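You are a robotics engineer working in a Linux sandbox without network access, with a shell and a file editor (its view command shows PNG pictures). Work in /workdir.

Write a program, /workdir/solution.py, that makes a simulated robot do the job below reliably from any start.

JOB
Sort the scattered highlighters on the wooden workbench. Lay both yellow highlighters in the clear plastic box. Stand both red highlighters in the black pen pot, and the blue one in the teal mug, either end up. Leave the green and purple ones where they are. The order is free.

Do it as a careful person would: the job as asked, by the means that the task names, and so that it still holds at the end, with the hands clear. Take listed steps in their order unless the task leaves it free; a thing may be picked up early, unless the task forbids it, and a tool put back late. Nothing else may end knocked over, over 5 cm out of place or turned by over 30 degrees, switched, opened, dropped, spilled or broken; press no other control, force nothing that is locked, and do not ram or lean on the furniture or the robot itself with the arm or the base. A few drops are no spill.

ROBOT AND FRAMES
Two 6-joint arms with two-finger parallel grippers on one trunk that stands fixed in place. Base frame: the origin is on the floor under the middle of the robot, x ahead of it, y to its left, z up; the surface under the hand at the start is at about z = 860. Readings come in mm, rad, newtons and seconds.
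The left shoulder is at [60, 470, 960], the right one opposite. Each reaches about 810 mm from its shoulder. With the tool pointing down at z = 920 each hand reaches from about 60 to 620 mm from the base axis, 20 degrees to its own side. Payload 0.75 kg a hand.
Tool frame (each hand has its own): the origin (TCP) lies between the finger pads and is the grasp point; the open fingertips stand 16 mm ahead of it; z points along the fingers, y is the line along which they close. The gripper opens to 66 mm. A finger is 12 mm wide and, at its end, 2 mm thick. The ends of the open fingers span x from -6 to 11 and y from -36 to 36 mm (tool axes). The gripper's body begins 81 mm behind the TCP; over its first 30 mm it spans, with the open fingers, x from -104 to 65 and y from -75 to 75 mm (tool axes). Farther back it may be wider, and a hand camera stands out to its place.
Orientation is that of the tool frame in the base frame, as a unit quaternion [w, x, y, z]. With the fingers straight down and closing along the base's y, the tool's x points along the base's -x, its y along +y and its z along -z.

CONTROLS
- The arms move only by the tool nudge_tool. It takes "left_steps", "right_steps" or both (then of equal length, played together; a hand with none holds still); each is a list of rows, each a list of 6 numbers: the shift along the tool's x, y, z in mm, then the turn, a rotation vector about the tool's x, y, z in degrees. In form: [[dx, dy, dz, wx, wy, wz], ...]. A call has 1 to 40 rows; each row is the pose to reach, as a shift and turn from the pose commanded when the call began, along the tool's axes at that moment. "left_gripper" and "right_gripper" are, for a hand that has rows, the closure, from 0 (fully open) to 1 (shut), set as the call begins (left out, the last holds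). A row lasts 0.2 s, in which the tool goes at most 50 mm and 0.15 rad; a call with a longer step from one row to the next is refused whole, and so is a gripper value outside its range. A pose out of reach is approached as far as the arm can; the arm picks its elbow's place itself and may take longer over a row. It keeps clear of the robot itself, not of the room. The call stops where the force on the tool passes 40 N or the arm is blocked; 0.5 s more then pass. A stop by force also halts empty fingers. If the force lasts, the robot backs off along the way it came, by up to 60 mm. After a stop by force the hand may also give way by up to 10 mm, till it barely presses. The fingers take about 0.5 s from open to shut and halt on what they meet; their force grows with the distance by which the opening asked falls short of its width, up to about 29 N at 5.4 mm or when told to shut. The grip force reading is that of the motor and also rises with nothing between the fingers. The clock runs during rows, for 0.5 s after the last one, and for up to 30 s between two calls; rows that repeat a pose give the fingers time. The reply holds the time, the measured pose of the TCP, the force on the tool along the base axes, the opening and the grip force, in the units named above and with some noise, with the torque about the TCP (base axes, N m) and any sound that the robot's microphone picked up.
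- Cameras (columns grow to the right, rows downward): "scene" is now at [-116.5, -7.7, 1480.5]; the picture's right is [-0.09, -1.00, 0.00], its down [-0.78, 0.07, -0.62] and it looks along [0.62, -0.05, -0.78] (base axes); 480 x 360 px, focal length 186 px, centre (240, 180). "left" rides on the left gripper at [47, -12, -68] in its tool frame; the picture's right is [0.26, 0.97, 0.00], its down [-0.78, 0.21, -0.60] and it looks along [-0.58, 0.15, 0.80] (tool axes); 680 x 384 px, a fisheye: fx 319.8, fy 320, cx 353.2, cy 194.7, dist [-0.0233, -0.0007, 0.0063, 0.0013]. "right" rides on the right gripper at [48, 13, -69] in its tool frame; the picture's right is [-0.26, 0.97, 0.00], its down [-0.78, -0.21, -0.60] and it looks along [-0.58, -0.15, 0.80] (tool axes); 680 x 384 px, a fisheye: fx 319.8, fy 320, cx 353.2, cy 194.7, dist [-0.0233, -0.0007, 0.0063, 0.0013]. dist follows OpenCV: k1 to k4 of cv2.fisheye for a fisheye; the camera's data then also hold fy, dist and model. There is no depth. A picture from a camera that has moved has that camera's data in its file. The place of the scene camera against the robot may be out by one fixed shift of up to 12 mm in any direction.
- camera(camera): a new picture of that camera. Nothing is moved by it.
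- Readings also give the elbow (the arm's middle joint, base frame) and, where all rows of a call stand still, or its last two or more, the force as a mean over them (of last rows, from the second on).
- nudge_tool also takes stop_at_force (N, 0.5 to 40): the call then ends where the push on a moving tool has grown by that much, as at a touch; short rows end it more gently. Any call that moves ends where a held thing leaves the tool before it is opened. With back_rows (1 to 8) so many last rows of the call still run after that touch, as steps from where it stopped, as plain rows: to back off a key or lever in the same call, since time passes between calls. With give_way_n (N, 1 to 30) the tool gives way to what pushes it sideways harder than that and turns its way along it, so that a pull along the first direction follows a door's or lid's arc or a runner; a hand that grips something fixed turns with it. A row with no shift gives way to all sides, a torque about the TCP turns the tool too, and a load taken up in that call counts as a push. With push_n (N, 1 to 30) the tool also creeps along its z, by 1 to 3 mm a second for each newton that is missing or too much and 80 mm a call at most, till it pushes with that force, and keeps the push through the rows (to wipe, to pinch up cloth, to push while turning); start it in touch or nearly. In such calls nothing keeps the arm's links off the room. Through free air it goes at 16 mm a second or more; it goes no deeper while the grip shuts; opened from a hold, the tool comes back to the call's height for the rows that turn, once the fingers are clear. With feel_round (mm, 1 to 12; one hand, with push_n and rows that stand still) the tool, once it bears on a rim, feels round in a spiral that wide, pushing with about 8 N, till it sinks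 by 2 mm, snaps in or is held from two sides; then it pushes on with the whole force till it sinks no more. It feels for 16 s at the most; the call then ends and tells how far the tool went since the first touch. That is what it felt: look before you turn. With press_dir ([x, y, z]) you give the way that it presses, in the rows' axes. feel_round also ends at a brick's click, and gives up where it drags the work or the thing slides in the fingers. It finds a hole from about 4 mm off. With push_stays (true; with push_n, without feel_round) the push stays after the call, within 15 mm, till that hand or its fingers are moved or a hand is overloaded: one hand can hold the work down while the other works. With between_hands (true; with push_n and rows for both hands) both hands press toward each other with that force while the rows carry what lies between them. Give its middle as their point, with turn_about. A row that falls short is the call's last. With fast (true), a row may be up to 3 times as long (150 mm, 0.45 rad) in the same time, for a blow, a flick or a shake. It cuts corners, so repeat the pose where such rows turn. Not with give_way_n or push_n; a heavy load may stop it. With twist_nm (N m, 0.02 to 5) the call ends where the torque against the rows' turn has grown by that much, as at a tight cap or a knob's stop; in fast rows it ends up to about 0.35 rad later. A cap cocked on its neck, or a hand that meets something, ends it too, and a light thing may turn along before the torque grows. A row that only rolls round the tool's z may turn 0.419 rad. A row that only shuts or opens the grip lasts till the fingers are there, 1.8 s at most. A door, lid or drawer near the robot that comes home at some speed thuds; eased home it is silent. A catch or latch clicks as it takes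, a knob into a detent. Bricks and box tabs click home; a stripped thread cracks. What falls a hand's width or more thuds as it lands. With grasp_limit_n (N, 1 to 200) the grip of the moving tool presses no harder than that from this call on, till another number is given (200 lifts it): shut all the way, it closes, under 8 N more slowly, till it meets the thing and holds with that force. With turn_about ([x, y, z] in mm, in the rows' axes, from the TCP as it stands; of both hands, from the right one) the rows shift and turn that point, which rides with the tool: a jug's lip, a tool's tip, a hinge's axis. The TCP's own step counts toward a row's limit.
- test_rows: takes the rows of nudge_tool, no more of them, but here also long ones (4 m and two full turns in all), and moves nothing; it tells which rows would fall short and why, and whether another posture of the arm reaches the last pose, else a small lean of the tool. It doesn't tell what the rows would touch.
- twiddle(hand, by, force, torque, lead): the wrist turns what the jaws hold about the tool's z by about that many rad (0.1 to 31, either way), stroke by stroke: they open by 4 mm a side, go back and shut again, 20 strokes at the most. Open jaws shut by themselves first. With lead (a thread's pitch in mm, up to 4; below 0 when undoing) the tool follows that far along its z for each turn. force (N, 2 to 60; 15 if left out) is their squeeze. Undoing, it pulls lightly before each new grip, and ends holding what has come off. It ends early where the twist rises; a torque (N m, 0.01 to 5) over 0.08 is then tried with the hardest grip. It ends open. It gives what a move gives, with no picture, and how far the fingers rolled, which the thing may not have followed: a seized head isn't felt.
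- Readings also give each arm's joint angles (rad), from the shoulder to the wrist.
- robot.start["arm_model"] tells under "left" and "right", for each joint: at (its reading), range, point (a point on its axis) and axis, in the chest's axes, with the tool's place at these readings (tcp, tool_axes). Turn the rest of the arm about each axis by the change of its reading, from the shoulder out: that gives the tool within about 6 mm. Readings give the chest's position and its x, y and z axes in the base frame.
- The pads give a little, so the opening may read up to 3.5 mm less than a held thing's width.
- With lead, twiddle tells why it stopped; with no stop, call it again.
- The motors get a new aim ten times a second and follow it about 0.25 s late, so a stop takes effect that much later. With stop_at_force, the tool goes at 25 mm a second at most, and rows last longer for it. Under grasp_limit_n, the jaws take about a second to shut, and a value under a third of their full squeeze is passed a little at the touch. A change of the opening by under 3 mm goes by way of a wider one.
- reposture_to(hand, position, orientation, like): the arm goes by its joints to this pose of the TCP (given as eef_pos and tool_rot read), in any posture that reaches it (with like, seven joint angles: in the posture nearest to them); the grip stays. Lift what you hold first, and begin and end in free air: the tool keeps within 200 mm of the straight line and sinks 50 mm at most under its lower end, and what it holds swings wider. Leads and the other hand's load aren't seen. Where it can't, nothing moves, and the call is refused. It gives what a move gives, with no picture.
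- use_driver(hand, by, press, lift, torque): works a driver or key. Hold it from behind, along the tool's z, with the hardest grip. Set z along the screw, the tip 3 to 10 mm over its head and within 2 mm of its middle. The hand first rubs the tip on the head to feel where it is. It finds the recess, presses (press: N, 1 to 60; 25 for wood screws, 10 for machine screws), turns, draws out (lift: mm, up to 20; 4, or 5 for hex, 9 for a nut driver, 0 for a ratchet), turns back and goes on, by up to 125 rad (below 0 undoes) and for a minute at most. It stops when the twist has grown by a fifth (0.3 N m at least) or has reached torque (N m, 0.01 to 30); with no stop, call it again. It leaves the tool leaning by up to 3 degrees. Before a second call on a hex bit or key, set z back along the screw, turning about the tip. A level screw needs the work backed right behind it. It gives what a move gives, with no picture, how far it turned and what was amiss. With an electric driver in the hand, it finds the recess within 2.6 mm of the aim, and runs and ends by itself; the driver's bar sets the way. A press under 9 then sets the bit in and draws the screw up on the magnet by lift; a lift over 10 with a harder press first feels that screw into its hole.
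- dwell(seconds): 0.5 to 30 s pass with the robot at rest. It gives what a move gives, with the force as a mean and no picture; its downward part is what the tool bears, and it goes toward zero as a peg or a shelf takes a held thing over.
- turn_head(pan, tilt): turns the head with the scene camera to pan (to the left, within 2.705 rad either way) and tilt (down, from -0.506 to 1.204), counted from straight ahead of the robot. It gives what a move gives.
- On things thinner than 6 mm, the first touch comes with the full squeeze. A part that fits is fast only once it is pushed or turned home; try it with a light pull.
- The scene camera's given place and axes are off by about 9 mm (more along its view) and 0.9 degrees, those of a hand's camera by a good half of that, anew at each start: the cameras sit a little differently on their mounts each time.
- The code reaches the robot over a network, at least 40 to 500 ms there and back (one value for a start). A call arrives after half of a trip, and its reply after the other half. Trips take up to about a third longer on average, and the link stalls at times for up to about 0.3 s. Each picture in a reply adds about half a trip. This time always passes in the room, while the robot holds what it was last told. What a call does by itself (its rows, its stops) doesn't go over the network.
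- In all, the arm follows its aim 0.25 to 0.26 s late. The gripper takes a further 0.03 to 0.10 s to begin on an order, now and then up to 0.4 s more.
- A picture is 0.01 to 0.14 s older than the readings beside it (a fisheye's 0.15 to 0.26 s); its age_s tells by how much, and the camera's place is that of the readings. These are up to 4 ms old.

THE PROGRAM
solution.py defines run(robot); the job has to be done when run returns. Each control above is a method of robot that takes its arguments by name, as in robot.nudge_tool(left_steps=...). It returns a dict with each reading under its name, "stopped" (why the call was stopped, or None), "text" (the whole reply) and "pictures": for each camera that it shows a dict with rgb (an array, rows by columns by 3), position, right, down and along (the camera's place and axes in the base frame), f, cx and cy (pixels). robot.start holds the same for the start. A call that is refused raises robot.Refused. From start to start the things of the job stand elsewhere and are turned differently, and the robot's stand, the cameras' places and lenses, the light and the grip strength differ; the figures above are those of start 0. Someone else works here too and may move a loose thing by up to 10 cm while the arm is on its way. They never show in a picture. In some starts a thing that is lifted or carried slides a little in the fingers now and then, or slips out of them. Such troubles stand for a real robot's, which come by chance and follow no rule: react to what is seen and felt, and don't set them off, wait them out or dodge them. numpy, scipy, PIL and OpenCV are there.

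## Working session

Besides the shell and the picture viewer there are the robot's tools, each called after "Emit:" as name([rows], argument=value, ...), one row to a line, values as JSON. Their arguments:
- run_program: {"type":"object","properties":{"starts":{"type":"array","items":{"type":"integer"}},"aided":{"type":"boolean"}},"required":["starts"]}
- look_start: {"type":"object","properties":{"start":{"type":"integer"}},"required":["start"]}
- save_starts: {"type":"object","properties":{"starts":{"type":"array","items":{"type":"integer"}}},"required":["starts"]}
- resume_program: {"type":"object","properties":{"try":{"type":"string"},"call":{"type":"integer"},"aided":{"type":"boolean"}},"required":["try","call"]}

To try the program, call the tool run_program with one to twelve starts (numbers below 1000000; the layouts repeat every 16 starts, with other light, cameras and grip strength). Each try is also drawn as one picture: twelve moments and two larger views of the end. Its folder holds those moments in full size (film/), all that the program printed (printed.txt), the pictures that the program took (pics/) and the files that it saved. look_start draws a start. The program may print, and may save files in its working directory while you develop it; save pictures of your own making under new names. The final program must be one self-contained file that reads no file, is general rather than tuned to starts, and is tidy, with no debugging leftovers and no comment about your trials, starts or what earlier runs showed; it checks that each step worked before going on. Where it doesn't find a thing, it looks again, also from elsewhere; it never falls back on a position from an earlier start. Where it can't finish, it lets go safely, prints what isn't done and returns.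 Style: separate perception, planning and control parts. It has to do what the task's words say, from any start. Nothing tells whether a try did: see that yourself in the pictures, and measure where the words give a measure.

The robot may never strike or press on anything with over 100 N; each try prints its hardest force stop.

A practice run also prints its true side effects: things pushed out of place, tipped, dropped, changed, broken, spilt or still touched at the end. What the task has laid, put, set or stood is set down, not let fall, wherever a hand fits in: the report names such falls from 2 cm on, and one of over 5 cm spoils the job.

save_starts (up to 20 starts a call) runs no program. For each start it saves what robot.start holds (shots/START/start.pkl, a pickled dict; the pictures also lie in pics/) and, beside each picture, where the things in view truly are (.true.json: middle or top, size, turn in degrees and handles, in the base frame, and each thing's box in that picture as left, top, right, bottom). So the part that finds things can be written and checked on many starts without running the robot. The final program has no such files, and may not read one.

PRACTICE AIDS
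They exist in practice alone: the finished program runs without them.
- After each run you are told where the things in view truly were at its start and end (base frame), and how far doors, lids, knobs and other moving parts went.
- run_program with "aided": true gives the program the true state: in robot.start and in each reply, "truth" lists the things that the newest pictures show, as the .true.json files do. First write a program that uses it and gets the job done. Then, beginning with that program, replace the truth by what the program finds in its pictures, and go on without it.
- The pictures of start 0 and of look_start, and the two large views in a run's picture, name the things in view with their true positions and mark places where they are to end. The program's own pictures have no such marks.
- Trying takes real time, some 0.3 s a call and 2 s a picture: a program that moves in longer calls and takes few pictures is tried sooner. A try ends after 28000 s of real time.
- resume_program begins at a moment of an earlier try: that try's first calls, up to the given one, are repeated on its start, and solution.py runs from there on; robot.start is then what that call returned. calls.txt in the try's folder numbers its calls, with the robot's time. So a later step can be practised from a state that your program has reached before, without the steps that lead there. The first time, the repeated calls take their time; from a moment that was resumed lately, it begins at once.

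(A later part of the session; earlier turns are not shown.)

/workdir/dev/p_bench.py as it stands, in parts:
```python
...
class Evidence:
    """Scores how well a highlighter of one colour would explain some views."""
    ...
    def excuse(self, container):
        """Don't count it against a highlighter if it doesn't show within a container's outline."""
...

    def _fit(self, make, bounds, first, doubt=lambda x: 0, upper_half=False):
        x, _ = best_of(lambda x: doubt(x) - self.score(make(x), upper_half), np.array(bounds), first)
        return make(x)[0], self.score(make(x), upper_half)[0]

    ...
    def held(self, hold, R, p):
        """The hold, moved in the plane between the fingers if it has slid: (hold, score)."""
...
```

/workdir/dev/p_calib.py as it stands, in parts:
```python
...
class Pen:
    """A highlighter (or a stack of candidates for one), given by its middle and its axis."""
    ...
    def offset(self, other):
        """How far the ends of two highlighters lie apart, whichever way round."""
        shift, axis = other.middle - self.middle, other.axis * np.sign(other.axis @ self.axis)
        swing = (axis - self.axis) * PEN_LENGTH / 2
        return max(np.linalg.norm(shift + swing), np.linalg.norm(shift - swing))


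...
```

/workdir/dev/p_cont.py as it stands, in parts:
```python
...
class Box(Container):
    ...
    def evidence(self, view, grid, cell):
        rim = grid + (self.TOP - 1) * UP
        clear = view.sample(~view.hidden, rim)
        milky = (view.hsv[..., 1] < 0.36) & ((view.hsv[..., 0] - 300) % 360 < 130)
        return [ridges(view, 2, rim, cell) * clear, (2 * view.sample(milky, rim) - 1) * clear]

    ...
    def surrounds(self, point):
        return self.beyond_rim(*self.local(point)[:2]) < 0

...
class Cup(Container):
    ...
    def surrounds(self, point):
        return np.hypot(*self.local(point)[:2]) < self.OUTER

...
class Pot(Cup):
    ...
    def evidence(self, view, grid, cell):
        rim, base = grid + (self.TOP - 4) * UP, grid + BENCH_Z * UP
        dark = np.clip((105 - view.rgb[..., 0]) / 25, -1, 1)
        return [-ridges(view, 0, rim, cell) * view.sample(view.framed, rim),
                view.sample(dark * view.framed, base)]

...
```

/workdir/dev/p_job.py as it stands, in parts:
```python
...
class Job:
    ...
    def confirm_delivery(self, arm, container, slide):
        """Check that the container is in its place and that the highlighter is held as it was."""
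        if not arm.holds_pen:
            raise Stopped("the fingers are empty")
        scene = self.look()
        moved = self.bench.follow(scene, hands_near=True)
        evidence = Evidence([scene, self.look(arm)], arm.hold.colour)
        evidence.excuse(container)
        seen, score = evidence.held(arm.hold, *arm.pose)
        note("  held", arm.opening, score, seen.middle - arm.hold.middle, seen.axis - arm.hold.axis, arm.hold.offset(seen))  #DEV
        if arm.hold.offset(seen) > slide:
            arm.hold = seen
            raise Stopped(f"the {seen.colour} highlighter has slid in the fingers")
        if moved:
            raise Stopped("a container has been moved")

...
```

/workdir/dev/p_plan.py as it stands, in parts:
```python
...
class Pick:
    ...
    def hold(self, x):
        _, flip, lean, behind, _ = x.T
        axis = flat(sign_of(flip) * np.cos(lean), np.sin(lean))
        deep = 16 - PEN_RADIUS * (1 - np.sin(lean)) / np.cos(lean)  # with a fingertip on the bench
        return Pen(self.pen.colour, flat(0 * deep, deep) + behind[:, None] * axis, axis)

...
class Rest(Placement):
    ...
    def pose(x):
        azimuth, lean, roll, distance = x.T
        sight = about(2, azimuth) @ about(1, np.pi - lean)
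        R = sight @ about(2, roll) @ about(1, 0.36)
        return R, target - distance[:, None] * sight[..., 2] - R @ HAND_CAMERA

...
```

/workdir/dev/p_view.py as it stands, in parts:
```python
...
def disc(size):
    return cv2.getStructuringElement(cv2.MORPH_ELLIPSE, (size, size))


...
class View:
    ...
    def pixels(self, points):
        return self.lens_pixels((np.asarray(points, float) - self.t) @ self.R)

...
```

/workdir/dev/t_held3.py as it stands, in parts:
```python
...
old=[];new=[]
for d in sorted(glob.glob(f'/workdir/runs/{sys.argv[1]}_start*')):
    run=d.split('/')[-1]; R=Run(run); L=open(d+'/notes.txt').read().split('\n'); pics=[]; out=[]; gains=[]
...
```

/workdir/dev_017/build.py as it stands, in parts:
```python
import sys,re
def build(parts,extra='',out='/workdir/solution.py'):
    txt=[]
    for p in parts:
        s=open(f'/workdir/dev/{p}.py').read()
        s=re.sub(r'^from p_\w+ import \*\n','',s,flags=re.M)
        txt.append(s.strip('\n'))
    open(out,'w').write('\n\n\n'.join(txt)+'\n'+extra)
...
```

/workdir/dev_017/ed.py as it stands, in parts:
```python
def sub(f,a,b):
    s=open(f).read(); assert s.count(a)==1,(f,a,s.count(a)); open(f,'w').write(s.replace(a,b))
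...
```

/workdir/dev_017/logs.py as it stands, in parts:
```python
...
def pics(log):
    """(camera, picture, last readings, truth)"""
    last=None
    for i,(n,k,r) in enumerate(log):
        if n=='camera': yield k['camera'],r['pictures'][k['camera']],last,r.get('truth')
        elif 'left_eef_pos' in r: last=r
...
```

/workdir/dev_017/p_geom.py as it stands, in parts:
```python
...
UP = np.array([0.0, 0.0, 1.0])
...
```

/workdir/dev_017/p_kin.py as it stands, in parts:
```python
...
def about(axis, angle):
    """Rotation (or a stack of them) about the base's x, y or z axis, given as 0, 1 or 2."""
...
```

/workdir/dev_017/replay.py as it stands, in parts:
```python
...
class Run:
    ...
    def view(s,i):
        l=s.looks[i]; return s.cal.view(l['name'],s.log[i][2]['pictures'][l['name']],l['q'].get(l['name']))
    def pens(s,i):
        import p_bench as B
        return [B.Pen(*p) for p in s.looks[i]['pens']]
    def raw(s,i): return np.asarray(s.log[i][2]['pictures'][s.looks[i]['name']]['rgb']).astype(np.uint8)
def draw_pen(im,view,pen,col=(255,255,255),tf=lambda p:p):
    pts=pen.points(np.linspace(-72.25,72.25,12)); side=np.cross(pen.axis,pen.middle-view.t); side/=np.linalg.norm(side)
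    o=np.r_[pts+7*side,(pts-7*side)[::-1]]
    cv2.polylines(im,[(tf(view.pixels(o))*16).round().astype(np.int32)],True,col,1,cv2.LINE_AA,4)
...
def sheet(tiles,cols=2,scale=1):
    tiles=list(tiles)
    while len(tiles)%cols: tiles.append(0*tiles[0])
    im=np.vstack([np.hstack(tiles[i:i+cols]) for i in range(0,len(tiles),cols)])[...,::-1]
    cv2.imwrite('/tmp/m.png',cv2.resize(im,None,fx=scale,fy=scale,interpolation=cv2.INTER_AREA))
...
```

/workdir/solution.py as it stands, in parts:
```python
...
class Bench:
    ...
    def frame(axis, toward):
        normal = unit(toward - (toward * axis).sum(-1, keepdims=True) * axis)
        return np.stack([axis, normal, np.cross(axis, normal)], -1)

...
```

Emit:
run_program(starts=[0,3,5,9], aided=true)

```text
start 0: the program ran to its end; ended at 530 s after 282 calls; force stops 0; side effects: none; picture: runs/022_start0/film.png
truly, at the start (base frame, mm): highlighter middle [426.0, -16.0, 867.0], turned 5.0 degrees; plastic box middle [588.0, -6.0, 893.0], turned -90.0 degrees; highlighter middle [353.0, -26.0, 867.0], turned 5.0 degrees; highlighter middle [394.0, 174.0, 867.0], turned -5.0 degrees; pen pot middle [579.0, 260.0, 909.0], turned 163.0 degrees; highlighter middle [475.0, 164.0, 867.0], turned 5.0 degrees; highlighter middle [470.0, -176.0, 867.0], turned -10.0 degrees; mug middle [575.0, -285.0, 907.0], turned 39.0 degrees; highlighter cap middle [346.0, 29.0, 870.0], turned 5.0 degrees; highlighter cap middle [423.0, 40.0, 870.0], turned 5.0 degrees; highlighter cap middle [397.0, 230.0, 870.0], turned -5.0 degrees; highlighter cap middle [477.0, -121.0, 870.0], turned -10.0 degrees; highlighter cap middle [473.0, 220.0, 870.0], turned 5.0 degrees; highlighter middle [581.0, -19.0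, 871.0], turned -102.0 degrees
truly, at the end (base frame, mm): highlighter middle [579.0, 24.0, 871.0], turned -81.0 degrees; plastic box middle [588.0, -12.0, 893.0], turned -88.0 degrees; highlighter middle [581.0, 5.0, 871.0], turned -83.0 degrees; pen pot middle [579.0, 260.0, 909.0], turned 163.0 degrees; highlighter middle [594.0, 239.0, 943.0], turned -18.0 degrees; highlighter middle [564.0, -306.0, 931.0], turned -60.0 degrees; mug middle [575.0, -285.0, 907.0], turned 39.0 degrees; highlighter cap middle [562.0, -307.0, 987.0], turned -60.0 degrees; highlighter cap middle [575.0, 278.0, 984.0], turned 147.0 degrees
Hitch: the right arm force: stopped in row 1 (right hand): the force on the tool changed by as much as was asked; the commanded pose now lies on the row's line, as far along as the tool got
Hitch: the right arm force: stopped in row 1 (right hand): the force on the tool changed by as much as was asked; the commanded pose now lies on the row's line, as far along as the tool got
Hitch: the blue highlighter has slid in the fingers
Done: all five highlighters have been seen in their containers.

start 3: the program ran to its end; ended at 535 s after 255 calls; force stops 0; side effects: none; picture: runs/022_start3/film.png
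truly, at the start (base frame, mm): highlighter middle [376.0, -16.0, 867.0], turned 5.0 degrees; plastic box middle [557.0, 29.0, 893.0], turned -102.0 degrees; highlighter middle [303.0, -26.0, 867.0], turned 5.0 degrees; highlighter middle [344.0, 174.0, 867.0], turned -5.0 degrees; pen pot middle [603.0, 179.0, 909.0], turned 152.0 degrees; highlighter middle [425.0, 164.0, 867.0], turned 5.0 degrees; highlighter middle [420.0, -176.0, 867.0], turned -10.0 degrees; mug middle [626.0, -169.0, 907.0], turned 65.0 degrees; highlighter cap middle [296.0, 29.0, 870.0], turned 5.0 degrees; highlighter cap middle [373.0, 40.0, 870.0], turned 5.0 degrees; highlighter cap middle [347.0, 230.0, 870.0], turned -5.0 degrees; highlighter cap middle [427.0, -121.0, 870.0], turned -10.0 degrees; highlighter cap middle [423.0, 220.0, 870.0], turned 5.0 degrees; highlighter middle [547.0, 17.0, 871.0], turned -115.0 degrees; highlighter cap middle [598.0, -3.0, 874.0], turned -115.0 degrees
truly, at the end (base frame, mm): highlighter middle [573.0, 54.0, 871.0], turned 60.0 degrees; plastic box middle [555.0, 32.0, 893.0], turned -105.0 degrees; highlighter middle [564.0, 29.0, 871.0], turned 65.0 degrees; highlighter middle [602.0, 196.0, 928.0], turned 172.0 degrees; pen pot middle [603.0, 179.0, 909.0], turned 152.0 degrees; highlighter middle [610.0, 158.0, 928.0], turned -113.0 degrees; highlighter middle [618.0, -194.0, 931.0], turned -56.0 degrees; mug middle [626.0, -169.0, 907.0], turned 65.0 degrees; highlighter cap middle [603.0, 198.0, 984.0], turned 172.0 degrees
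Hitch: the left arm force: stopped in row 1 (left hand): the force on the tool changed by as much as was asked; the commanded pose now lies on the row's line, as far along as the tool got
Done: all five highlighters have been seen in their containers.

start 5: the program ran to its end; ended at 665 s after 271 calls; force stops 0; side effects: none; picture: runs/022_start5/film.png
truly, at the start (base frame, mm): highlighter middle [376.0, -16.0, 867.0], turned 5.0 degrees; plastic box middle [558.0, -7.0, 893.0], turned 92.0 degrees; highlighter middle [303.0, -26.0, 867.0], turned 5.0 degrees; highlighter middle [344.0, 174.0, 867.0], turned -5.0 degrees; pen pot middle [609.0, 209.0, 909.0], turned -178.0 degrees; highlighter middle [425.0, 164.0, 867.0], turned 5.0 degrees; highlighter middle [420.0, -176.0, 867.0], turned -10.0 degrees; mug middle [635.0, -223.0, 907.0], turned 90.0 degrees; highlighter cap middle [296.0, 29.0, 870.0], turned 5.0 degrees; highlighter cap middle [373.0, 40.0, 870.0], turned 5.0 degrees; highlighter cap middle [347.0, 230.0, 870.0], turned -5.0 degrees; highlighter cap middle [423.0, 220.0, 870.0], turned 5.0 degrees; highlighter cap middle [427.0, -121.0, 870.0], turned -10.0 degrees; highlighter cap middle [510.0, 14.0, 874.0], turned 80.0 degrees; highlighter middle [565.0, 7.0, 871.0], turned 80.0 degrees
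truly, at the end (base frame, mm): highlighter middle [571.0, -15.0, 871.0], turned 88.0 degrees; plastic box middle [563.0, 4.0, 893.0], turned 89.0 degrees; highlighter middle [569.0, 3.0, 871.0], turned -94.0 degrees; highlighter middle [616.0, 226.0, 944.0], turned 73.0 degrees; pen pot middle [609.0, 209.0, 909.0], turned -178.0 degrees; highlighter middle [618.0, 190.0, 928.0], turned -116.0 degrees; highlighter middle [634.0, -250.0, 947.0], turned -161.0 degrees; mug middle [635.0, -223.0, 907.0], turned 90.0 degrees
Done: all five highlighters have been seen in their containers.

start 9: the program ran to its end; ended at 641 s after 281 calls; force stops 0; side effects: none; picture: runs/022_start9/film.png
truly, at the start (base frame, mm): highlighter middle [376.0, -16.0, 867.0], turned 5.0 degrees; plastic box middle [545.0, -79.0, 893.0], turned 0.0 degrees; highlighter middle [303.0, -26.0, 867.0], turned 5.0 degrees; highlighter middle [344.0, 174.0, 867.0], turned -5.0 degrees; pen pot middle [533.0, 256.0, 909.0], turned 81.0 degrees; highlighter middle [425.0, 164.0, 867.0], turned 5.0 degrees; highlighter middle [420.0, -176.0, 867.0], turned -10.0 degrees; mug middle [612.0, -295.0, 907.0], turned -116.0 degrees; highlighter cap middle [296.0, 29.0, 870.0], turned 5.0 degrees; highlighter cap middle [373.0, 40.0, 870.0], turned 5.0 degrees; highlighter cap middle [347.0, 230.0, 870.0], turned -5.0 degrees; highlighter cap middle [427.0, -121.0, 870.0], turned -10.0 degrees; highlighter cap middle [423.0, 220.0, 870.0], turned 5.0 degrees; highlighter middle [559.0, -86.0, 871.0], turned -12.0 degrees; highlighter cap middle [567.0, -32.0, 874.0], turned -12.0 degrees
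truly, at the end (base frame, mm): highlighter middle [514.0, -87.0, 871.0], turned 174.0 degrees; plastic box middle [550.0, -81.0, 893.0], turned -2.0 degrees; highlighter middle [541.0, -87.0, 871.0], turned 173.0 degrees; highlighter middle [537.0, 272.0, 928.0], turned 166.0 degrees; pen pot middle [533.0, 256.0, 909.0], turned 81.0 degrees; highlighter middle [543.0, 231.0, 943.0], turned -32.0 degrees; highlighter middle [622.0, -287.0, 947.0], turned -153.0 degrees; mug middle [612.0, -295.0, 907.0], turned -116.0 degrees; highlighter cap middle [537.0, 275.0, 984.0], turned 166.0 degrees; highlighter cap middle [539.0, 245.0, 889.0], turned -32.0 degrees
Done: all five highlighters have been seen in their containers.
```

```bash
cd /workdir/dev; for s in 0 3; do grep -c FORCE ../runs/022_start$s/notes.txt; done; grep -v FORCE ../runs/022_start0/notes.txt | grep -E "place|held|down|TROUBLE" | cut -c1-110; for s in 5 9; do echo; grep -E "FAULT|place|held|down|TROUBLE" ../runs/022_start$s/notes.txt | grep -A3 FAULT | cut -c1-110; done
```

```text
27
15
place Lay 19.76 [[0.9, 1.88, 28.06, 0.23, 0.43, 5.32, 0.1, 0.24]]
TROUBLE the right arm force: stopped in row 1 (right hand): the force on the tool changed by as much as was as
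place Lay 19.5 [[0.07, 2.82, 27.61, 0.23, 0.42, 5.86, 0.19, 0.35]]
  held 11.3 0.6 [0.2, 0.0, -0.29] [0.0, 0.0, 0.01] 0.74
  held 11.3 0.58 [-0.34, 0.0, 0.83] [0.0, 0.0, 0.0] 1.06
  down [1.38, -2.11, 2.33]
place Lay 18.42 [[0.62, -0.21, 17.44, 0.22, 0.38, 14.93, 0.06, 0.12]]
  held 11.6 0.58 [5.53, 0.0, 0.74] [0.0, 0.0, -0.0] 5.62
  held 11.6 0.43 [6.87, 0.0, -1.08] [0.01, 0.0, -0.02] 8.14
  down [1.46, 0.02, 19.37]
place Stand 2.31 [[-1.0, 9.6, -0.0, 0.11, 0.0, 4.6]]
  held 11.3 0.64 [-2.67, 0.0, 2.17] [0.0, 0.0, -0.02] 4.54
  held 11.3 0.66 [2.47, 0.0, 2.45] [0.0, 0.0, -0.01] 3.8
  down [0.79, -0.58, 0.56]
place Stand 1.14 [[-1.38, -17.32, -2.03, 0.0, 0.0, 3.0]]
  held 14.9 0.72 [-0.37, 0.0, -0.23] [-0.0, 0.0, 0.01] 0.7
  held 14.9 0.71 [-0.26, 0.0, 0.09] [-0.0, 0.0, 0.01] 1.1
  down [0.57, -0.24, -1.24]
TROUBLE the right arm force: stopped in row 1 (right hand): the force on the tool changed by as much as was as
place Stand 0.14 [[1.1, -4.95, -0.77, 0.01, 0.0, 3.0]]
  held 14.9 0.63 [15.18, 0.0, -2.62] [-0.0, 0.0, -0.01] 15.57
TROUBLE the blue highlighter has slid in the fingers [65.9, 14.9]
place Stand 0.14 [[0.95, -4.65, -7.46, -0.0, -0.0, 3.0]]
  held 14.9 0.5 [2.23, 0.0, -0.68] [0.0, 0.0, 0.0] 2.37
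  held 14.9 0.63 [-0.17, 0.0, 1.29] [0.0, 0.0, 0.02] 2.94
  down [-0.06, 0.44, -0.92]

FAULT weak yellow
place Lay 7.39 [[0.09, -2.65, -15.92, -0.23, -0.32, 3.64, -0.22, -0.24]]
  held 15.2 0.64 [5.24, 0.0, 0.87] [-0.0, 0.0, 0.0] 5.37
  held 15.4 0.58 [1.89, 0.0, -3.32] [0.01, 0.0, -0.03] 6.18
--
FAULT rest red
place Rest 0.12 [[385.41, 64.48, -1.66, 0.0, -0.0]]
  down [0.66, 1.57, -1.13]
place Stand 1.76 [[-1.17, 9.86, -0.01, 0.11, 0.0, 3.25]]
--
FAULT weak blue
place Stand 0.14 [[1.2, -9.91, -0.01, 0.0, -0.0, 3.0]]
  held 11.6 0.63 [1.32, 0.0, -0.09] [-0.0, 0.0, 0.01] 1.68
  held 11.6 0.64 [0.36, 0.0, 0.63] [-0.0, 0.0, 0.01] 1.49

FAULT rest yellow
place Rest 0.0 [[370.0, -23.96, -1.57, -0.0, 0.0]]
  down [-0.76, -0.13, -1.09]
place Lay 3.8 [[0.53, 0.36, 15.9, -0.22, 0.12, 2.1, -0.28, -0.05]]
--
FAULT weak red
place Stand 1.79 [[-1.35, 9.82, 0.01, 0.11, -0.0, 3.36]]
  held 11.0 0.65 [1.25, 0.0, 0.32] [-0.0, 0.0, 0.0] 1.29
  held 11.0 0.62 [2.59, 0.0, 1.42] [-0.0, 0.0, 0.01] 3.12
--
FAULT rest blue
place Rest 0.0 [[369.99, -85.19, 1.57, -0.0, -0.0]]
  down [0.33, -0.83, 0.01]
place Stand 0.14 [[1.26, -5.62, 3.9, 0.0, -0.0, 3.0]]
```

```bash
cd /workdir/dev; i=$(grep -B1 "15.57" ../runs/022_start0/notes.txt | head -1 | awk '{print $2}'); echo $i; python - <<E
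from replay import *
from p_plan import *
ts=[]
for run,h in (('022_start0',$i),('021_start4006',210),('021_start1003',210)):
    R=Run(run); R.view(max(j for j in R.looks if j<h-2 and R.looks[j]['name']=='right'))
    for i in (h,h-1):
        v=R.view(i); e=Evidence([v],'blue').images[0]; im=np.repeat(((e+1)*127).astype(np.uint8)[...,None],3,2); raw=R.raw(i)
        p=R.pens(i)[-1]; c=v.pixels(p.middle if i<h else p.middle-50*p.axis).round().astype(int); w=30 if i<h else 120; z=240/(2*w); c[1]=max(c[1],w)
        for x in (raw,im):
            x=cv2.resize(x[c[1]-w:c[1]+w,c[0]-w:c[0]+w],(240,240),interpolation=cv2.INTER_NEAREST); draw_pen(x,v,p,(255,0,0),lambda q:(q-c+w+0.5)*z-0.5); ts.append(x)
sheet(ts,4,1)
E
```

```text
255
```

View /tmp/m.png

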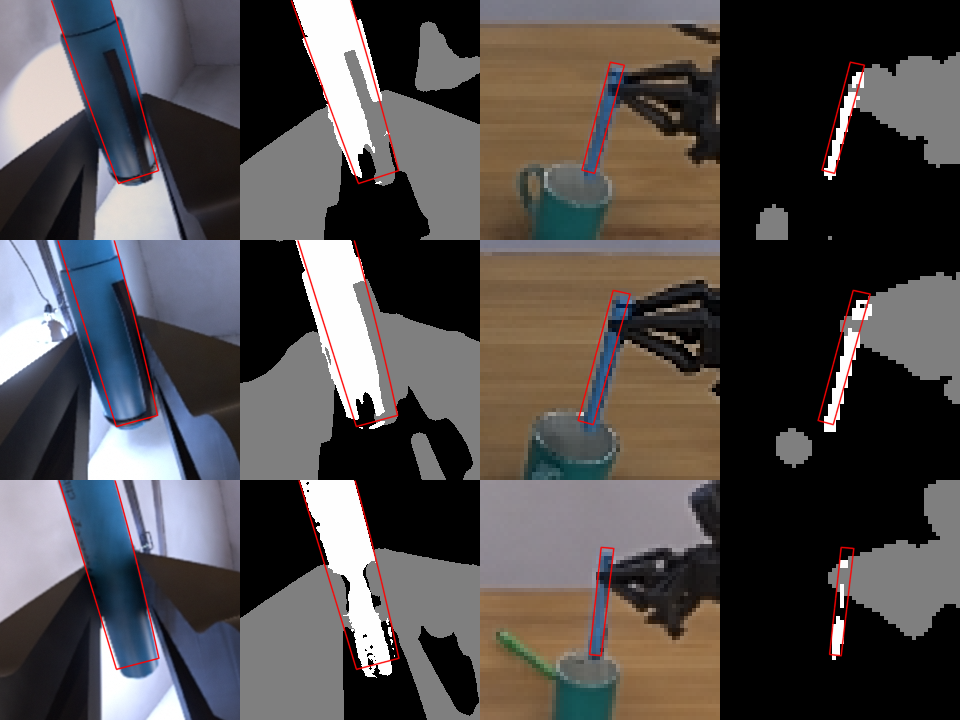

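```bash
cd /workdir/dev; python - <<'E'
from ed import *
sub('p_bench.py','''    def _fit(self, make''','''    def excuse_glints(self):
        """Nor count the small gaps that glints make in the colour of a highlighter seen close by."""
        for view, image in zip(self.views, self.images):
            if view.fisheye:
                closed = cv2.morphologyEx((image >= 0).astype(np.uint8), cv2.MORPH_CLOSE, disc(25))
                image[(closed > 0) & (image < 0)] = 0

    def _fit(self, make''')
sub('p_job.py','''        evidence.excuse(container)
''','''        evidence.excuse(container)
        evidence.excuse_glints()
''')
E
cat > t_held4.py <<'E'
from replay import *
from p_plan import *
import glob
res={0:[],1:[]}; rng=np.random.default_rng(0)
for d in sorted(glob.glob(f'/workdir/runs/{sys.argv[1]}_start*')):
    run=d.split('/')[-1]; R=Run(run); L=open(d+'/notes.txt').read().split('\n'); pics=[]; first=False
    for l in L:
        if l.startswith('  grip'): first=True
        if l.startswith('  pic'):
            pics.append(int(l.split()[1]))
            if l.split()[2]!='scene': R.view(pics[-1])
        if l.startswith('  held') and first:
            first=False
            s,h=pics[-2:]; k=R.looks[h]; side=k['name']; hold=Pen(*k['holds'][side]); j=['yellow','red','blue'].index(hold.colour)
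            K=(Box,Pot,Mug)[j](); K.place=k['places'][j]; K.contents=[p for p in R.pens(h)[:-1] if K.surrounds(p.middle)]
            E=Evidence([R.view(s),R.view(h)],hold.colour); E.excuse(K); T=R.models[side].pose(k['q'][side])
            g=hold.middle-hold.axis*((hold.middle-12*UP)@hold.axis); Q=about(1,rng.choice([-.3,.3]))
            fakes=[hold,Pen(hold.colour,hold.middle+rng.choice([-20,20])*hold.axis,hold.axis),Pen(hold.colour,g+Q@(hold.middle-g),Q@hold.axis)]
            for v in (0,1):
                if v: E.excuse_glints()
                res[v].append([hold.offset(E.held(f,*T)[0]) for f in fakes])
for v in (0,1): print(v,len(res[v]),np.percentile(res[v],[50,90,97,100],axis=0).T.round(1).tolist())
E
(python t_held4.py 020 > /tmp/a.txt & python t_held4.py 021 > /tmp/b.txt; wait); cat /tmp/a.txt /tmp/b.txt
```

```text
0 50 [[3.3, 6.8, 8.2, 9.6], [4.2, 9.9, 19.8, 23.3], [4.7, 11.5, 32.2, 40.2]]
1 50 [[3.2, 6.6, 7.8, 8.5], [3.7, 10.1, 19.2, 20.6], [4.4, 11.0, 31.7, 40.2]]
0 60 [[4.2, 7.3, 10.4, 15.3], [5.1, 9.8, 17.7, 27.6], [5.0, 12.4, 32.1, 36.7]]
1 60 [[4.0, 7.0, 10.2, 15.6], [4.4, 8.7, 12.9, 23.9], [4.9, 12.5, 31.7, 36.8]]
```

```bash
cd /workdir/dev; cat > final.py <<'E'
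import re
from build import build
DOC='''"""Sorts the highlighters: yellow into the plastic box, red into the pen pot, blue into the mug.

Perception: the arms and cameras are first calibrated on the lying highlighters; containers and
highlighters are then found by matching their shapes against the pictures.
Planning: each grip is chosen together with its placement, within reach and clear of all else.
Control: the arms follow joint paths, and every pick and delivery is checked by sight and touch.

Lengths are in mm and angles in rad unless stated, in the robot's base frame.
"""
'''
build(['p_geom','p_kin','p_view','p_calib','p_cont','p_bench','p_plan','p_arm','p_job'],out='/tmp/final.py')
s=''.join(l for l in open('/tmp/final.py') if not l.rstrip().endswith('#DEV'))
s=re.sub(r'\n\n\n+(    \S)',r'\n\n\1',s)
s=re.sub(r'\n{4,}','\n\n\n',s)
open('/workdir/solution.py','w').write(DOC+s)
E
python final.py; cd ..; wc -l solution.py; awk 'length>108{print FNR": "length}' solution.py; grep -nE "note\(|DEV|NOTES|open\(|truth|looked\(" solution.py; python - <<'E'
import ast,re,collections
src=open('/workdir/solution.py').read(); t=ast.parse(src); use=collections.Counter(); defs=[]
for n in ast.walk(t):
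    if isinstance(n,ast.Name): (use.update([n.id]) if isinstance(n.ctx,ast.Load) else defs.append(n.id))
    if isinstance(n,ast.Attribute): (use.update([n.attr]) if isinstance(n.ctx,ast.Load) else defs.append(n.attr))
    if isinstance(n,(ast.FunctionDef,ast.ClassDef)): defs.append(n.name)
print('unused',{d for d in defs if not use[d]})
import builtins
args={a.arg for n in ast.walk(t) if isinstance(n,ast.arguments) for a in n.args+n.kwonlyargs+[x for x in (n.vararg,n.kwarg) if x]}
print('undefined',{n.id for n in ast.walk(t) if isinstance(n,ast.Name)}-set(defs)-args-set(dir(builtins)))
for f in ast.walk(t):
    if isinstance(f,ast.FunctionDef):
        st={n.id for n in ast.walk(f) if isinstance(n,ast.Name) and isinstance(n.ctx,ast.Store)}|{a.arg for a in f.args.args}; ld={n.id for n in ast.walk(f) if isinstance(n,ast.Name) and isinstance(n.ctx,ast.Load)}
        if st-ld-{'_','self'}: print(f.name,st-ld)
E
sed -n 1,36p solution.py
```

```text
1778 solution.py
675: 109
1117: 109
unused {'__getitem__', '_'}
undefined {'np', 'trouble', 'least_squares', 'cv2', 'itertools', 'Rotation'}
move_to {'view'}
evidence {'cell'}
confirm_delivery {'score'}
"""Sorts the highlighters: yellow into the plastic box, red into the pen pot, blue into the mug.

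Perception: the arms and cameras are first calibrated on the lying highlighters; containers and
highlighters are then found by matching their shapes against the pictures.
Planning: each grip is chosen together with its placement, within reach and clear of all else.
Control: the arms follow joint paths, and every pick and delivery is checked by sight and touch.

Lengths are in mm and angles in rad unless stated, in the robot's base frame.
"""
import itertools

import cv2
import numpy as np
from scipy.optimize import least_squares
from scipy.spatial.transform import Rotation

# ----------------------------------------------------------------------------
# The things of the job and the hand (mm)
# ----------------------------------------------------------------------------
BENCH_Z = 860.0
PEN_LENGTH, PEN_RADIUS = 144.5, 7.0
PEN_Z = BENCH_Z + PEN_RADIUS
UP = np.array([0.0, 0.0, 1.0])
SIDES = ("left", "right")
RANDOM = np.random.default_rng(0)


def unit(v):
    v = np.asarray(v, float)
    return v / np.maximum(np.linalg.norm(v, axis=-1, keepdims=True), 1e-12)


def rot(vector):
    """Rotation matrix (or a stack of them) of a rotation vector."""
    v = np.asarray(vector, float)
    angle = np.linalg.norm(v, axis=-1)[..., None, None] + 1e-12
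```

```bash
cd /workdir; ls; wc -l solution.py; grep -n "score" dev/p_job.py; awk 'length>100{print FILENAME": "FNR": "length}' solution.py | head -40
```

```text
dev
dev_008
dev_017
pics
runs
shots
solution.py
start0
1778 solution.py
170:        seen, score = Evidence([self.look(arm)], pen.colour).lying_near(pen)
171:        note("  pen", score, seen.middle - pen.middle, pen.offset(seen))  #DEV
172:        if score < Evidence.SEEN / 2 or pen.offset(seen) > 22:
215:        seen, score = evidence.held(arm.hold, *arm.pose)
216:        note("  held", arm.opening, score, seen.middle - arm.hold.middle, seen.axis - arm.hold.axis, arm.hold.offset(seen))  #DEV
solution.py: 142: 102
solution.py: 236: 102
solution.py: 517: 101
solution.py: 614: 104
solution.py: 649: 102
solution.py: 675: 109
solution.py: 771: 102
solution.py: 785: 108
solution.py: 816: 101
solution.py: 823: 101
solution.py: 844: 105
solution.py: 892: 105
solution.py: 989: 108
solution.py: 991: 105
solution.py: 1038: 104
solution.py: 1073: 103
solution.py: 1117: 109
solution.py: 1140: 103
solution.py: 1160: 102
solution.py: 1183: 101
solution.py: 1253: 101
solution.py: 1310: 102
solution.py: 1406: 102
solution.py: 1447: 103
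solution.py: 1459: 108
solution.py: 1532: 102
solution.py: 1581: 101
solution.py: 1617: 107
solution.py: 1626: 103
solution.py: 1656: 102
solution.py: 1665: 104
solution.py: 1751: 102
```

```bash
cd /workdir; sed -n 1,420p solution.py
```

```text
"""Sorts the highlighters: yellow into the plastic box, red into the pen pot, blue into the mug.

Perception: the arms and cameras are first calibrated on the lying highlighters; containers and
highlighters are then found by matching their shapes against the pictures.
Planning: each grip is chosen together with its placement, within reach and clear of all else.
Control: the arms follow joint paths, and every pick and delivery is checked by sight and touch.

Lengths are in mm and angles in rad unless stated, in the robot's base frame.
"""
import itertools

import cv2
import numpy as np
from scipy.optimize import least_squares
from scipy.spatial.transform import Rotation

# ----------------------------------------------------------------------------
# The things of the job and the hand (mm)
# ----------------------------------------------------------------------------
BENCH_Z = 860.0
PEN_LENGTH, PEN_RADIUS = 144.5, 7.0
PEN_Z = BENCH_Z + PEN_RADIUS
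UP = np.array([0.0, 0.0, 1.0])
SIDES = ("left", "right")
RANDOM = np.random.default_rng(0)


def unit(v):
    v = np.asarray(v, float)
    return v / np.maximum(np.linalg.norm(v, axis=-1, keepdims=True), 1e-12)


def rot(vector):
    """Rotation matrix (or a stack of them) of a rotation vector."""
    v = np.asarray(vector, float)
    angle = np.linalg.norm(v, axis=-1)[..., None, None] + 1e-12
    k = np.cross(v[..., None, :], -np.eye(3)) / angle
    return np.eye(3) + np.sin(angle) * k + (1 - np.cos(angle)) * k @ k


def rot_vector(matrix):
    return Rotation.from_matrix(matrix).as_rotvec()


def from_quaternion(q):
    return Rotation.from_quat([q[1], q[2], q[3], q[0]]).as_matrix()


def heading(angle):
    """Level unit vector (or a stack of them) at this azimuth."""
    return np.stack([np.cos(angle), np.sin(angle), np.zeros_like(angle, float)], -1)


def flat(x, z):
    return np.stack([x, np.zeros_like(x), z], -1)


def best_of(cost, bounds, first, rounds=10):
    """Parameters of least cost within bounds, by sampling and then varying the best samples."""
    low, high = bounds.T
    x = RANDOM.uniform(low, high, (first, len(low)))
    costs = cost(x)
    for step in np.geomspace(0.16, 0.015, rounds):
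        keep = np.argsort(costs)[:25]
        varied = np.repeat(x[keep], 14, 0)
        noise = RANDOM.normal(0, step, varied.shape) * (RANDOM.random(varied.shape) < 0.6)
        spread = RANDOM.permutation(varied) - RANDOM.permutation(varied)
        change = np.where(RANDOM.random((len(varied), 1)) < 0.5, noise * (high - low), 0.6 * spread)
        varied = np.clip(varied + change, low, high)
        x, costs = np.concatenate([x[keep], varied]), np.concatenate([costs[keep], cost(varied)])
    return x[[costs.argmin()]], costs.min()


# ----------------------------------------------------------------------------
# The arms' kinematics
# ----------------------------------------------------------------------------
LEAST_ELBOW_BEND, LEAST_WRIST_BEND, JOINT_RESERVE = 0.28, 0.30, 0.07


def about(axis, angle):
    """Rotation (or a stack of them) about the base's x, y or z axis, given as 0, 1 or 2."""
    angle = np.asarray(angle, float)
    i, j = (axis + 1) % 3, (axis + 2) % 3
    R = np.zeros(angle.shape + (3, 3))
    R[..., axis, axis] = 1
    R[..., i, i] = R[..., j, j] = np.cos(angle)
    R[..., j, i] = np.sin(angle)
    R[..., i, j] = -np.sin(angle)
    return R


def turned(R, vectors):
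    return (R @ np.asarray(vectors, float)[..., None])[..., 0]


def inverted(R):
    return np.swapaxes(R, -1, -2)


class ArmModel:
    """One arm: a pan, two pitches and a roll-pitch-roll wrist. Poses are pairs (R, p).

    `error` is what the readings don't tell: six joint offsets, then turn and shift of the
    arm's stand, then turn and shift of the hand camera on its mount.
    """

    SPREAD = np.r_[np.radians([1.5, 0.5, 0.5, 6, 2, 3] + [0.6] * 3), [7] * 3,
                   np.radians([0.6] * 3), [6] * 3]

    def __init__(self, start, side):
        model = start["arm_model"][side]
        shoulder, elbow, wrist = np.array(model["point"], float)[[1, 3, 5]]
        self.outward = np.sign(shoulder[1])
        self.sign = np.array([1, 0, 0, 1, 0, 1]) * (np.sign(model["axis"][0][2]) - 1) + 1
        self.shoulder = shoulder + start["chest position"]
        self.upper, self.fore, self.hand = np.linalg.norm(
            [elbow - shoulder, wrist - elbow, model["tcp"] - wrist], axis=1)
        forward = heading(self.sign[0] * model["at"][0]) @ (elbow - shoulder)
        self.crook = np.arctan2(forward, (elbow - shoulder)[2]) - model["at"][1]
        self.low, self.high = np.array(model["range"], float)[[0, 1, 3, 4, 5, 6]].T
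        self.low += JOINT_RESERVE
        self.high -= JOINT_RESERVE
        self.low[[2, 4]] = self.crook + LEAST_ELBOW_BEND, LEAST_WRIST_BEND
        self.error = np.zeros(len(self.SPREAD))

    def read_links(self, q):
        """Elbow, wrist and tool orientation as the motors would report them."""
        pan = about(2, q[..., 0])
        elbow = self.shoulder + self.upper * (pan @ about(1, q[..., 1] + self.crook))[..., 2]
        fore = pan @ about(1, q[..., 1] + q[..., 2])
        R = fore @ about(2, q[..., 3]) @ about(1, q[..., 4]) @ about(2, q[..., 5])
        return elbow, elbow + self.fore * fore[..., 2], R

    def read_pose(self, q):
        _, wrist, R = self.read_links(q)
        return R, wrist + self.hand * R[..., 2]

    def read_joints(self, R, p):
        """Inverse of read_pose, elbow up; out of reach the elbow comes out straight."""
        x, y, z = np.moveaxis(p - self.hand * R[..., 2] - self.shoulder, -1, 0)
        pan, out = np.arctan2(y, x), np.hypot(x, y)
        cosine = (out ** 2 + z ** 2 - self.upper ** 2 - self.fore ** 2) / (2 * self.upper * self.fore)
        bend = np.arccos(np.clip(cosine, -1, 1))
        rise = np.arctan2(out, z) - np.arctan2(self.fore * np.sin(bend),
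                                               self.upper + self.fore * np.cos(bend))
        W = inverted(about(2, pan) @ about(1, rise + bend)) @ R
        return np.stack([pan, rise - self.crook, bend + self.crook,
                         np.arctan2(W[..., 1, 2], W[..., 0, 2]),
                         np.arccos(np.clip(W[..., 2, 2], -1, 1)),
                         np.arctan2(W[..., 2, 1], -W[..., 2, 0])], -1)

    def pose(self, q, error=None):
        """True pose of the tool at these joint readings."""
        error = self.error if error is None else error
        R, p = self.read_pose(q + error[:6])
        stand = rot(error[6:9])
        return stand @ R, (p - self.shoulder) @ stand.T + self.shoulder + error[9:12]

    def joints(self, R, p):
        """Joint readings at which the tool truly has this pose."""
        stand = rot(self.error[6:9])
        p = (p - self.shoulder - self.error[9:12]) @ stand + self.shoulder
        q = self.read_joints(stand.T @ R, p) - self.error[:6]
        return (q + np.pi) % (2 * np.pi) - np.pi

    def reserve(self, q):
        """Least angle to a joint's limit; below zero the pose can't be reached."""
        return np.minimum(q - self.low, self.high - q).min(-1)

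    def camera_pose(self, q, mount, error=None):
        """True pose of the hand camera, whose reported pose in the tool frame is `mount`."""
        error = self.error if error is None else error
        R, p = self.pose(q, error)
        return R @ rot(error[12:15]) @ mount[0], p + turned(R, mount[1] + error[15:18])


def tool_down(azimuth, tilt=0.0):
    """Fingers down, the tool's -x toward the azimuth, then swung that way by tilt (degrees)."""
    return about(2, np.radians(azimuth)) @ about(1, np.pi - np.radians(tilt))


# ----------------------------------------------------------------------------
# Perception: pictures and what is found in them
# ----------------------------------------------------------------------------
WOOD_RGB = np.array([190.0, 140.0, 85.0], np.float32)
COLOURS = {  # hue from, hue to (degrees), least saturation; with the wood as white balance
    "red": (338, 372, 0.42), "yellow": (41, 58, 0.45), "green": (70, 150, 0.38),
    "teal": (155, 183, 0.40), "blue": (187, 209, 0.30), "purple": (248, 315, 0.27)}
PEN_COLOURS = ("red", "yellow", "blue", "green", "purple")


def disc(size):
    return cv2.getStructuringElement(cv2.MORPH_ELLIPSE, (size, size))


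def white_balance(rgb, usual_gain):
    """The gains that give the bench its usual colour, unless too little of it is in the picture."""
    h, s, v = cv2.split(cv2.cvtColor(rgb / 255, cv2.COLOR_RGB2HSV))
    wood = (h > 15) & (h < 46) & (s > 0.3) & (v > 0.28)
    return WOOD_RGB / np.median(rgb[wood], 0) if wood.mean() > 0.04 else usual_gain


class View:
    """One picture with its lens and the best known pose (R, t) of its camera."""

    def __init__(self, name, picture, usual_gain=1.0):
        self.name = name
        self.f = np.array([picture["f"], picture.get("fy", picture["f"])])
        self.centre = np.array([picture["cx"], picture["cy"]]) - 0.5
        self.fisheye = picture.get("model") == "fisheye"
        self.dist = picture.get("dist")
        axes = np.stack([picture["right"], picture["down"], picture["along"]], 1)
        self.R = self.given_R = Rotation.from_matrix(axes).as_matrix()
        self.t = self.given_t = np.array(picture["position"], float)
        rgb = np.asarray(picture["rgb"], np.float32)
        rgb = cv2.GaussianBlur(rgb, (0, 0), 0.7) if self.fisheye else rgb
        self.gain = white_balance(rgb, usual_gain)
        self.rgb = rgb * self.gain
        self.blue_clipped = np.asarray(picture["rgb"])[..., 2] > 240
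        self.hsv = cv2.cvtColor(self.rgb / 255, cv2.COLOR_RGB2HSV)
        self.framed = self._framed()
        self.hidden = self._hidden()

    def _framed(self):
        """Pixels well inside the picture and the fisheye's image circle."""
        rows, columns = np.indices(self.rgb.shape[:2])
        framed = np.zeros(rows.shape, bool)
        framed[3:-3, 3:-3] = True
        if self.fisheye:
            framed &= np.hypot(columns - self.centre[0], rows - self.centre[1]) < 1.07 * self.f[0]
        return framed

    def _hidden(self):
        """Pixels on or beside dark things, such as the robot's parts, or out of the frame."""
        dark = ((self.hsv[..., 2] < 0.40) & (self.hsv[..., 1] < 0.55)) | (self.hsv[..., 2] < 0.15)
        dark = cv2.morphologyEx(dark.astype(np.uint8), cv2.MORPH_OPEN, disc(9 if self.fisheye else 3))
        return (cv2.dilate(dark, disc(9 if self.fisheye else 5)) > 0) | ~self.framed

    def mask(self, colour):
        low, high, saturation = COLOURS[colour]
        h, s, v = cv2.split(self.hsv)
        if colour == "blue":  # overexposed, it turns toward teal
            low = np.where(self.blue_clipped, low - 20, low)
        mask = ((h - low) % 360 < high - low) & (s > saturation) & (v > 0.22)
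        if colour == "yellow":  # green blurs into the wood as yellow
            mask &= cv2.dilate(self.mask("green"), disc(5)) == 0
        return mask.astype(np.uint8)

    def _bend(self, angle):
        return 1 + sum(k * angle ** (2 * i + 2) for i, k in enumerate(self.dist))

    def lens_rays(self, pixels):
        """Unit rays of pixels (column, row) in the camera's own frame."""
        xy = (np.asarray(pixels, float) - self.centre) / self.f
        radius = np.linalg.norm(xy, axis=-1, keepdims=True) + 1e-12
        angle = np.arctan(radius)
        if self.fisheye:
            for _ in range(6):
                angle = radius / self._bend(angle)
        return np.concatenate([np.sin(angle) * xy / radius, np.cos(angle)], -1)

    def lens_pixels(self, points):
        """Pixels of points given in the camera's own frame."""
        radius = np.linalg.norm(points[..., :2], axis=-1, keepdims=True) + 1e-9
        angle = np.minimum(np.arctan2(radius, points[..., 2:]), 1.45)
        spread = angle * self._bend(angle) if self.fisheye else np.tan(angle)
        return self.centre + self.f * spread * points[..., :2] / radius

    def pixels(self, points):
        return self.lens_pixels((np.asarray(points, float) - self.t) @ self.R)

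    def on_level(self, lens_rays, z):
        """Where rays meet the level plane at height z."""
        rays = lens_rays @ self.R.T
        return self.t + rays * (z - self.t[2]) / np.minimum(rays[..., 2:], -0.02)

    def sample(self, image, points, outside=0):
        """Values of an image of this view at a 2-D array of points in the room."""
        pixels = self.pixels(points).astype(np.float32)
        return cv2.remap(image.astype(np.float32), pixels, None, cv2.INTER_LINEAR,
                         borderValue=(outside,) * 4)


class Streak:
    """A lying highlighter, or a part of one, in a view: rays to both ends of its axis.

    An end is free if it is the highlighter's own end, not the edge of something before it.
    """

    def __init__(self, colour, rays, free):
        self.colour, self.rays, self.free = colour, rays, np.array(free)


def find_streaks(view):
    streaks = []
    for colour in PEN_COLOURS:
        mask = view.mask(colour)
        if view.fisheye:
            mask = cv2.morphologyEx(mask, cv2.MORPH_OPEN, disc(3))
        joined = cv2.morphologyEx(mask, cv2.MORPH_CLOSE, disc(9 if view.fisheye else 3))
        count, labels, stats, _ = cv2.connectedComponentsWithStats(joined)
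        for label in range(1, count):
            if stats[label, cv2.CC_STAT_AREA] >= (80 if view.fisheye else 10):
                blob = labels == label
                if mask[blob].mean() > 0.6:
                    streaks.append(measure_streak(view, colour, np.argwhere(blob)[:, ::-1]))
    return [streak for streak in streaks if streak]


def measure_streak(view, colour, pixels):
    """The streak of a coloured blob, or None if it hasn't a lying highlighter's shape."""
    rays = view.lens_rays(pixels)
    points = view.on_level(rays, PEN_Z)
    distance, height = np.linalg.norm(points - view.t, axis=1), view.t[2] - PEN_Z
    if distance.max() > 5 * height:
        return None
    area = distance ** 3 * (1 if view.fisheye else rays[:, 2] ** 3)
    middle = np.average(points, 0, area)
    axis = np.linalg.eigh(np.cov(points.T, aweights=area))[1][:, -1]
    along = (points - middle) @ axis
    across = (points - middle) @ unit(np.cross(axis, middle - view.t))
    length, width = np.ptp(along), np.sqrt(12 * np.average(across ** 2, weights=area))
    if not (35 < length < 230 and 6 < width < 23 and length > 3 * width):
        return None
    ends, free = [], []
    for sign in (-1, 1):
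        reach = (sign * along).max()
        tip = sign * along > reach - 3 - distance / view.f[0]
        free.append(not view.hidden[pixels[tip, 1], pixels[tip, 0]].any())
        overhang = 4.5 * abs((middle + sign * reach * axis - view.t) @ axis) / height
        ends.append(middle + sign * (reach - overhang) * axis)
    if not view.fisheye:  # a few pixels across, its middle is surer than its ends
        whole = abs(length - PEN_LENGTH) < 27 and all(free)
        free = [whole, whole]
        if whole:
            ends = (np.mean(ends, 0) + middle) / 2 + np.outer([-0.5, 0.5], axis) * PEN_LENGTH
    return Streak(colour, unit(np.array(ends) - view.t) @ view.R, free)


# ----------------------------------------------------------------------------
# Perception: calibration of arms and cameras on the lying highlighters
# ----------------------------------------------------------------------------
FINGERTIP_CORNERS = np.array([[7.7, -33.8, 16.0], [7.7, 33.8, 16.0]])  # tool frame, fully open


class Pen:
    """A highlighter (or a stack of candidates for one), given by its middle and its axis."""

    def __init__(self, colour, middle, axis):
        self.colour, self.middle, self.axis = colour, np.array(middle, float), unit(axis)
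        self.tries = 0  # at picking it up

    @classmethod
    def lying(cls, colour, x, y, azimuth):
        return cls(colour, [x, y, PEN_Z], heading(azimuth))

    @property
    def place(self):
        return np.r_[self.middle[:2], np.arctan2(self.axis[1], self.axis[0])]

    def __getitem__(self, index):
        return Pen(self.colour, self.middle[index], self.axis[index])

    def points(self, along):
        """Points on the axis at these distances from the middle."""
        return self.middle[..., None, :] + np.asarray(along)[:, None] * self.axis[..., None, :]

    def moved(self, R, p):
        return Pen(self.colour, p + turned(R, self.middle), turned(R, self.axis))

    def distance(self, points):
        """Signed distance to the surface."""
        points, reach = points - self.middle, PEN_LENGTH / 2 - PEN_RADIUS
        nearest = np.clip(points @ self.axis, -reach, reach)[..., None] * self.axis
        return np.linalg.norm(points - nearest, axis=-1) - PEN_RADIUS

    def offset(self, other):
        """How far the ends of two highlighters lie apart, whichever way round."""
        shift, axis = other.middle - self.middle, other.axis * np.sign(other.axis @ self.axis)
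        swing = (axis - self.axis) * PEN_LENGTH / 2
        return max(np.linalg.norm(shift + swing), np.linalg.norm(shift - swing))


def whole_pens(view):
    """The lying highlighters that a view shows from end to end."""
    pens = []
    for streak in find_streaks(view):
        a, b = view.on_level(streak.rays, PEN_Z)
        if streak.free.all() and abs(np.linalg.norm(b - a) - PEN_LENGTH) < 14:
            pens.append(Pen(streak.colour, (a + b) / 2, b - a))
    return pens


def sighting_error(R, t, rays, free, places):
    """Angles (as vectors) by which rays to streak ends miss highlighters lying at `places`."""
    rays = turned(R, rays)
    axis = heading(places[..., 2])
    middle = places * [1, 1, 0] + PEN_Z * UP
    hit = t + rays * (PEN_Z - t[..., 2:]) / np.minimum(rays[..., 2:], -0.05)
    along = ((hit - middle) * axis).sum(-1)
    half = PEN_LENGTH / 2
    along = np.where(free, np.sign(along) * half, np.clip(along, -half, half))
    return unit(middle + along[..., None] * axis - t) - rays


def find_fingertips(views):
    """Rays to the corners of the open fingertips, which stand still in a hand camera's views."""
    zoom, view = 4, views[0]
    still = np.percentile([v.rgb[..., 0] for v in views], 75, axis=0).astype(np.float32)
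    still = cv2.resize(still, None, fx=zoom, fy=zoom, interpolation=cv2.INTER_CUBIC)
    dark = (np.argwhere(still < 105)[:, ::-1] + 0.5) / zoom - 0.5
    corners = []
    for corner in FINGERTIP_CORNERS:
        points = np.array([corner - [3, 0, 0], corner * [0.65, 1.08, 0]])
        tip, behind = view.lens_pixels((points - view.mount[1]) @ view.mount[0])
        near = dark[np.linalg.norm(dark - tip, axis=1) < 75]
        if len(near) < 3:
            return None
        corners.append(near[np.argsort(near @ (unit(tip - behind) + [0, -1]))[-3:]].mean(0))
    return view.lens_rays(corners)
```

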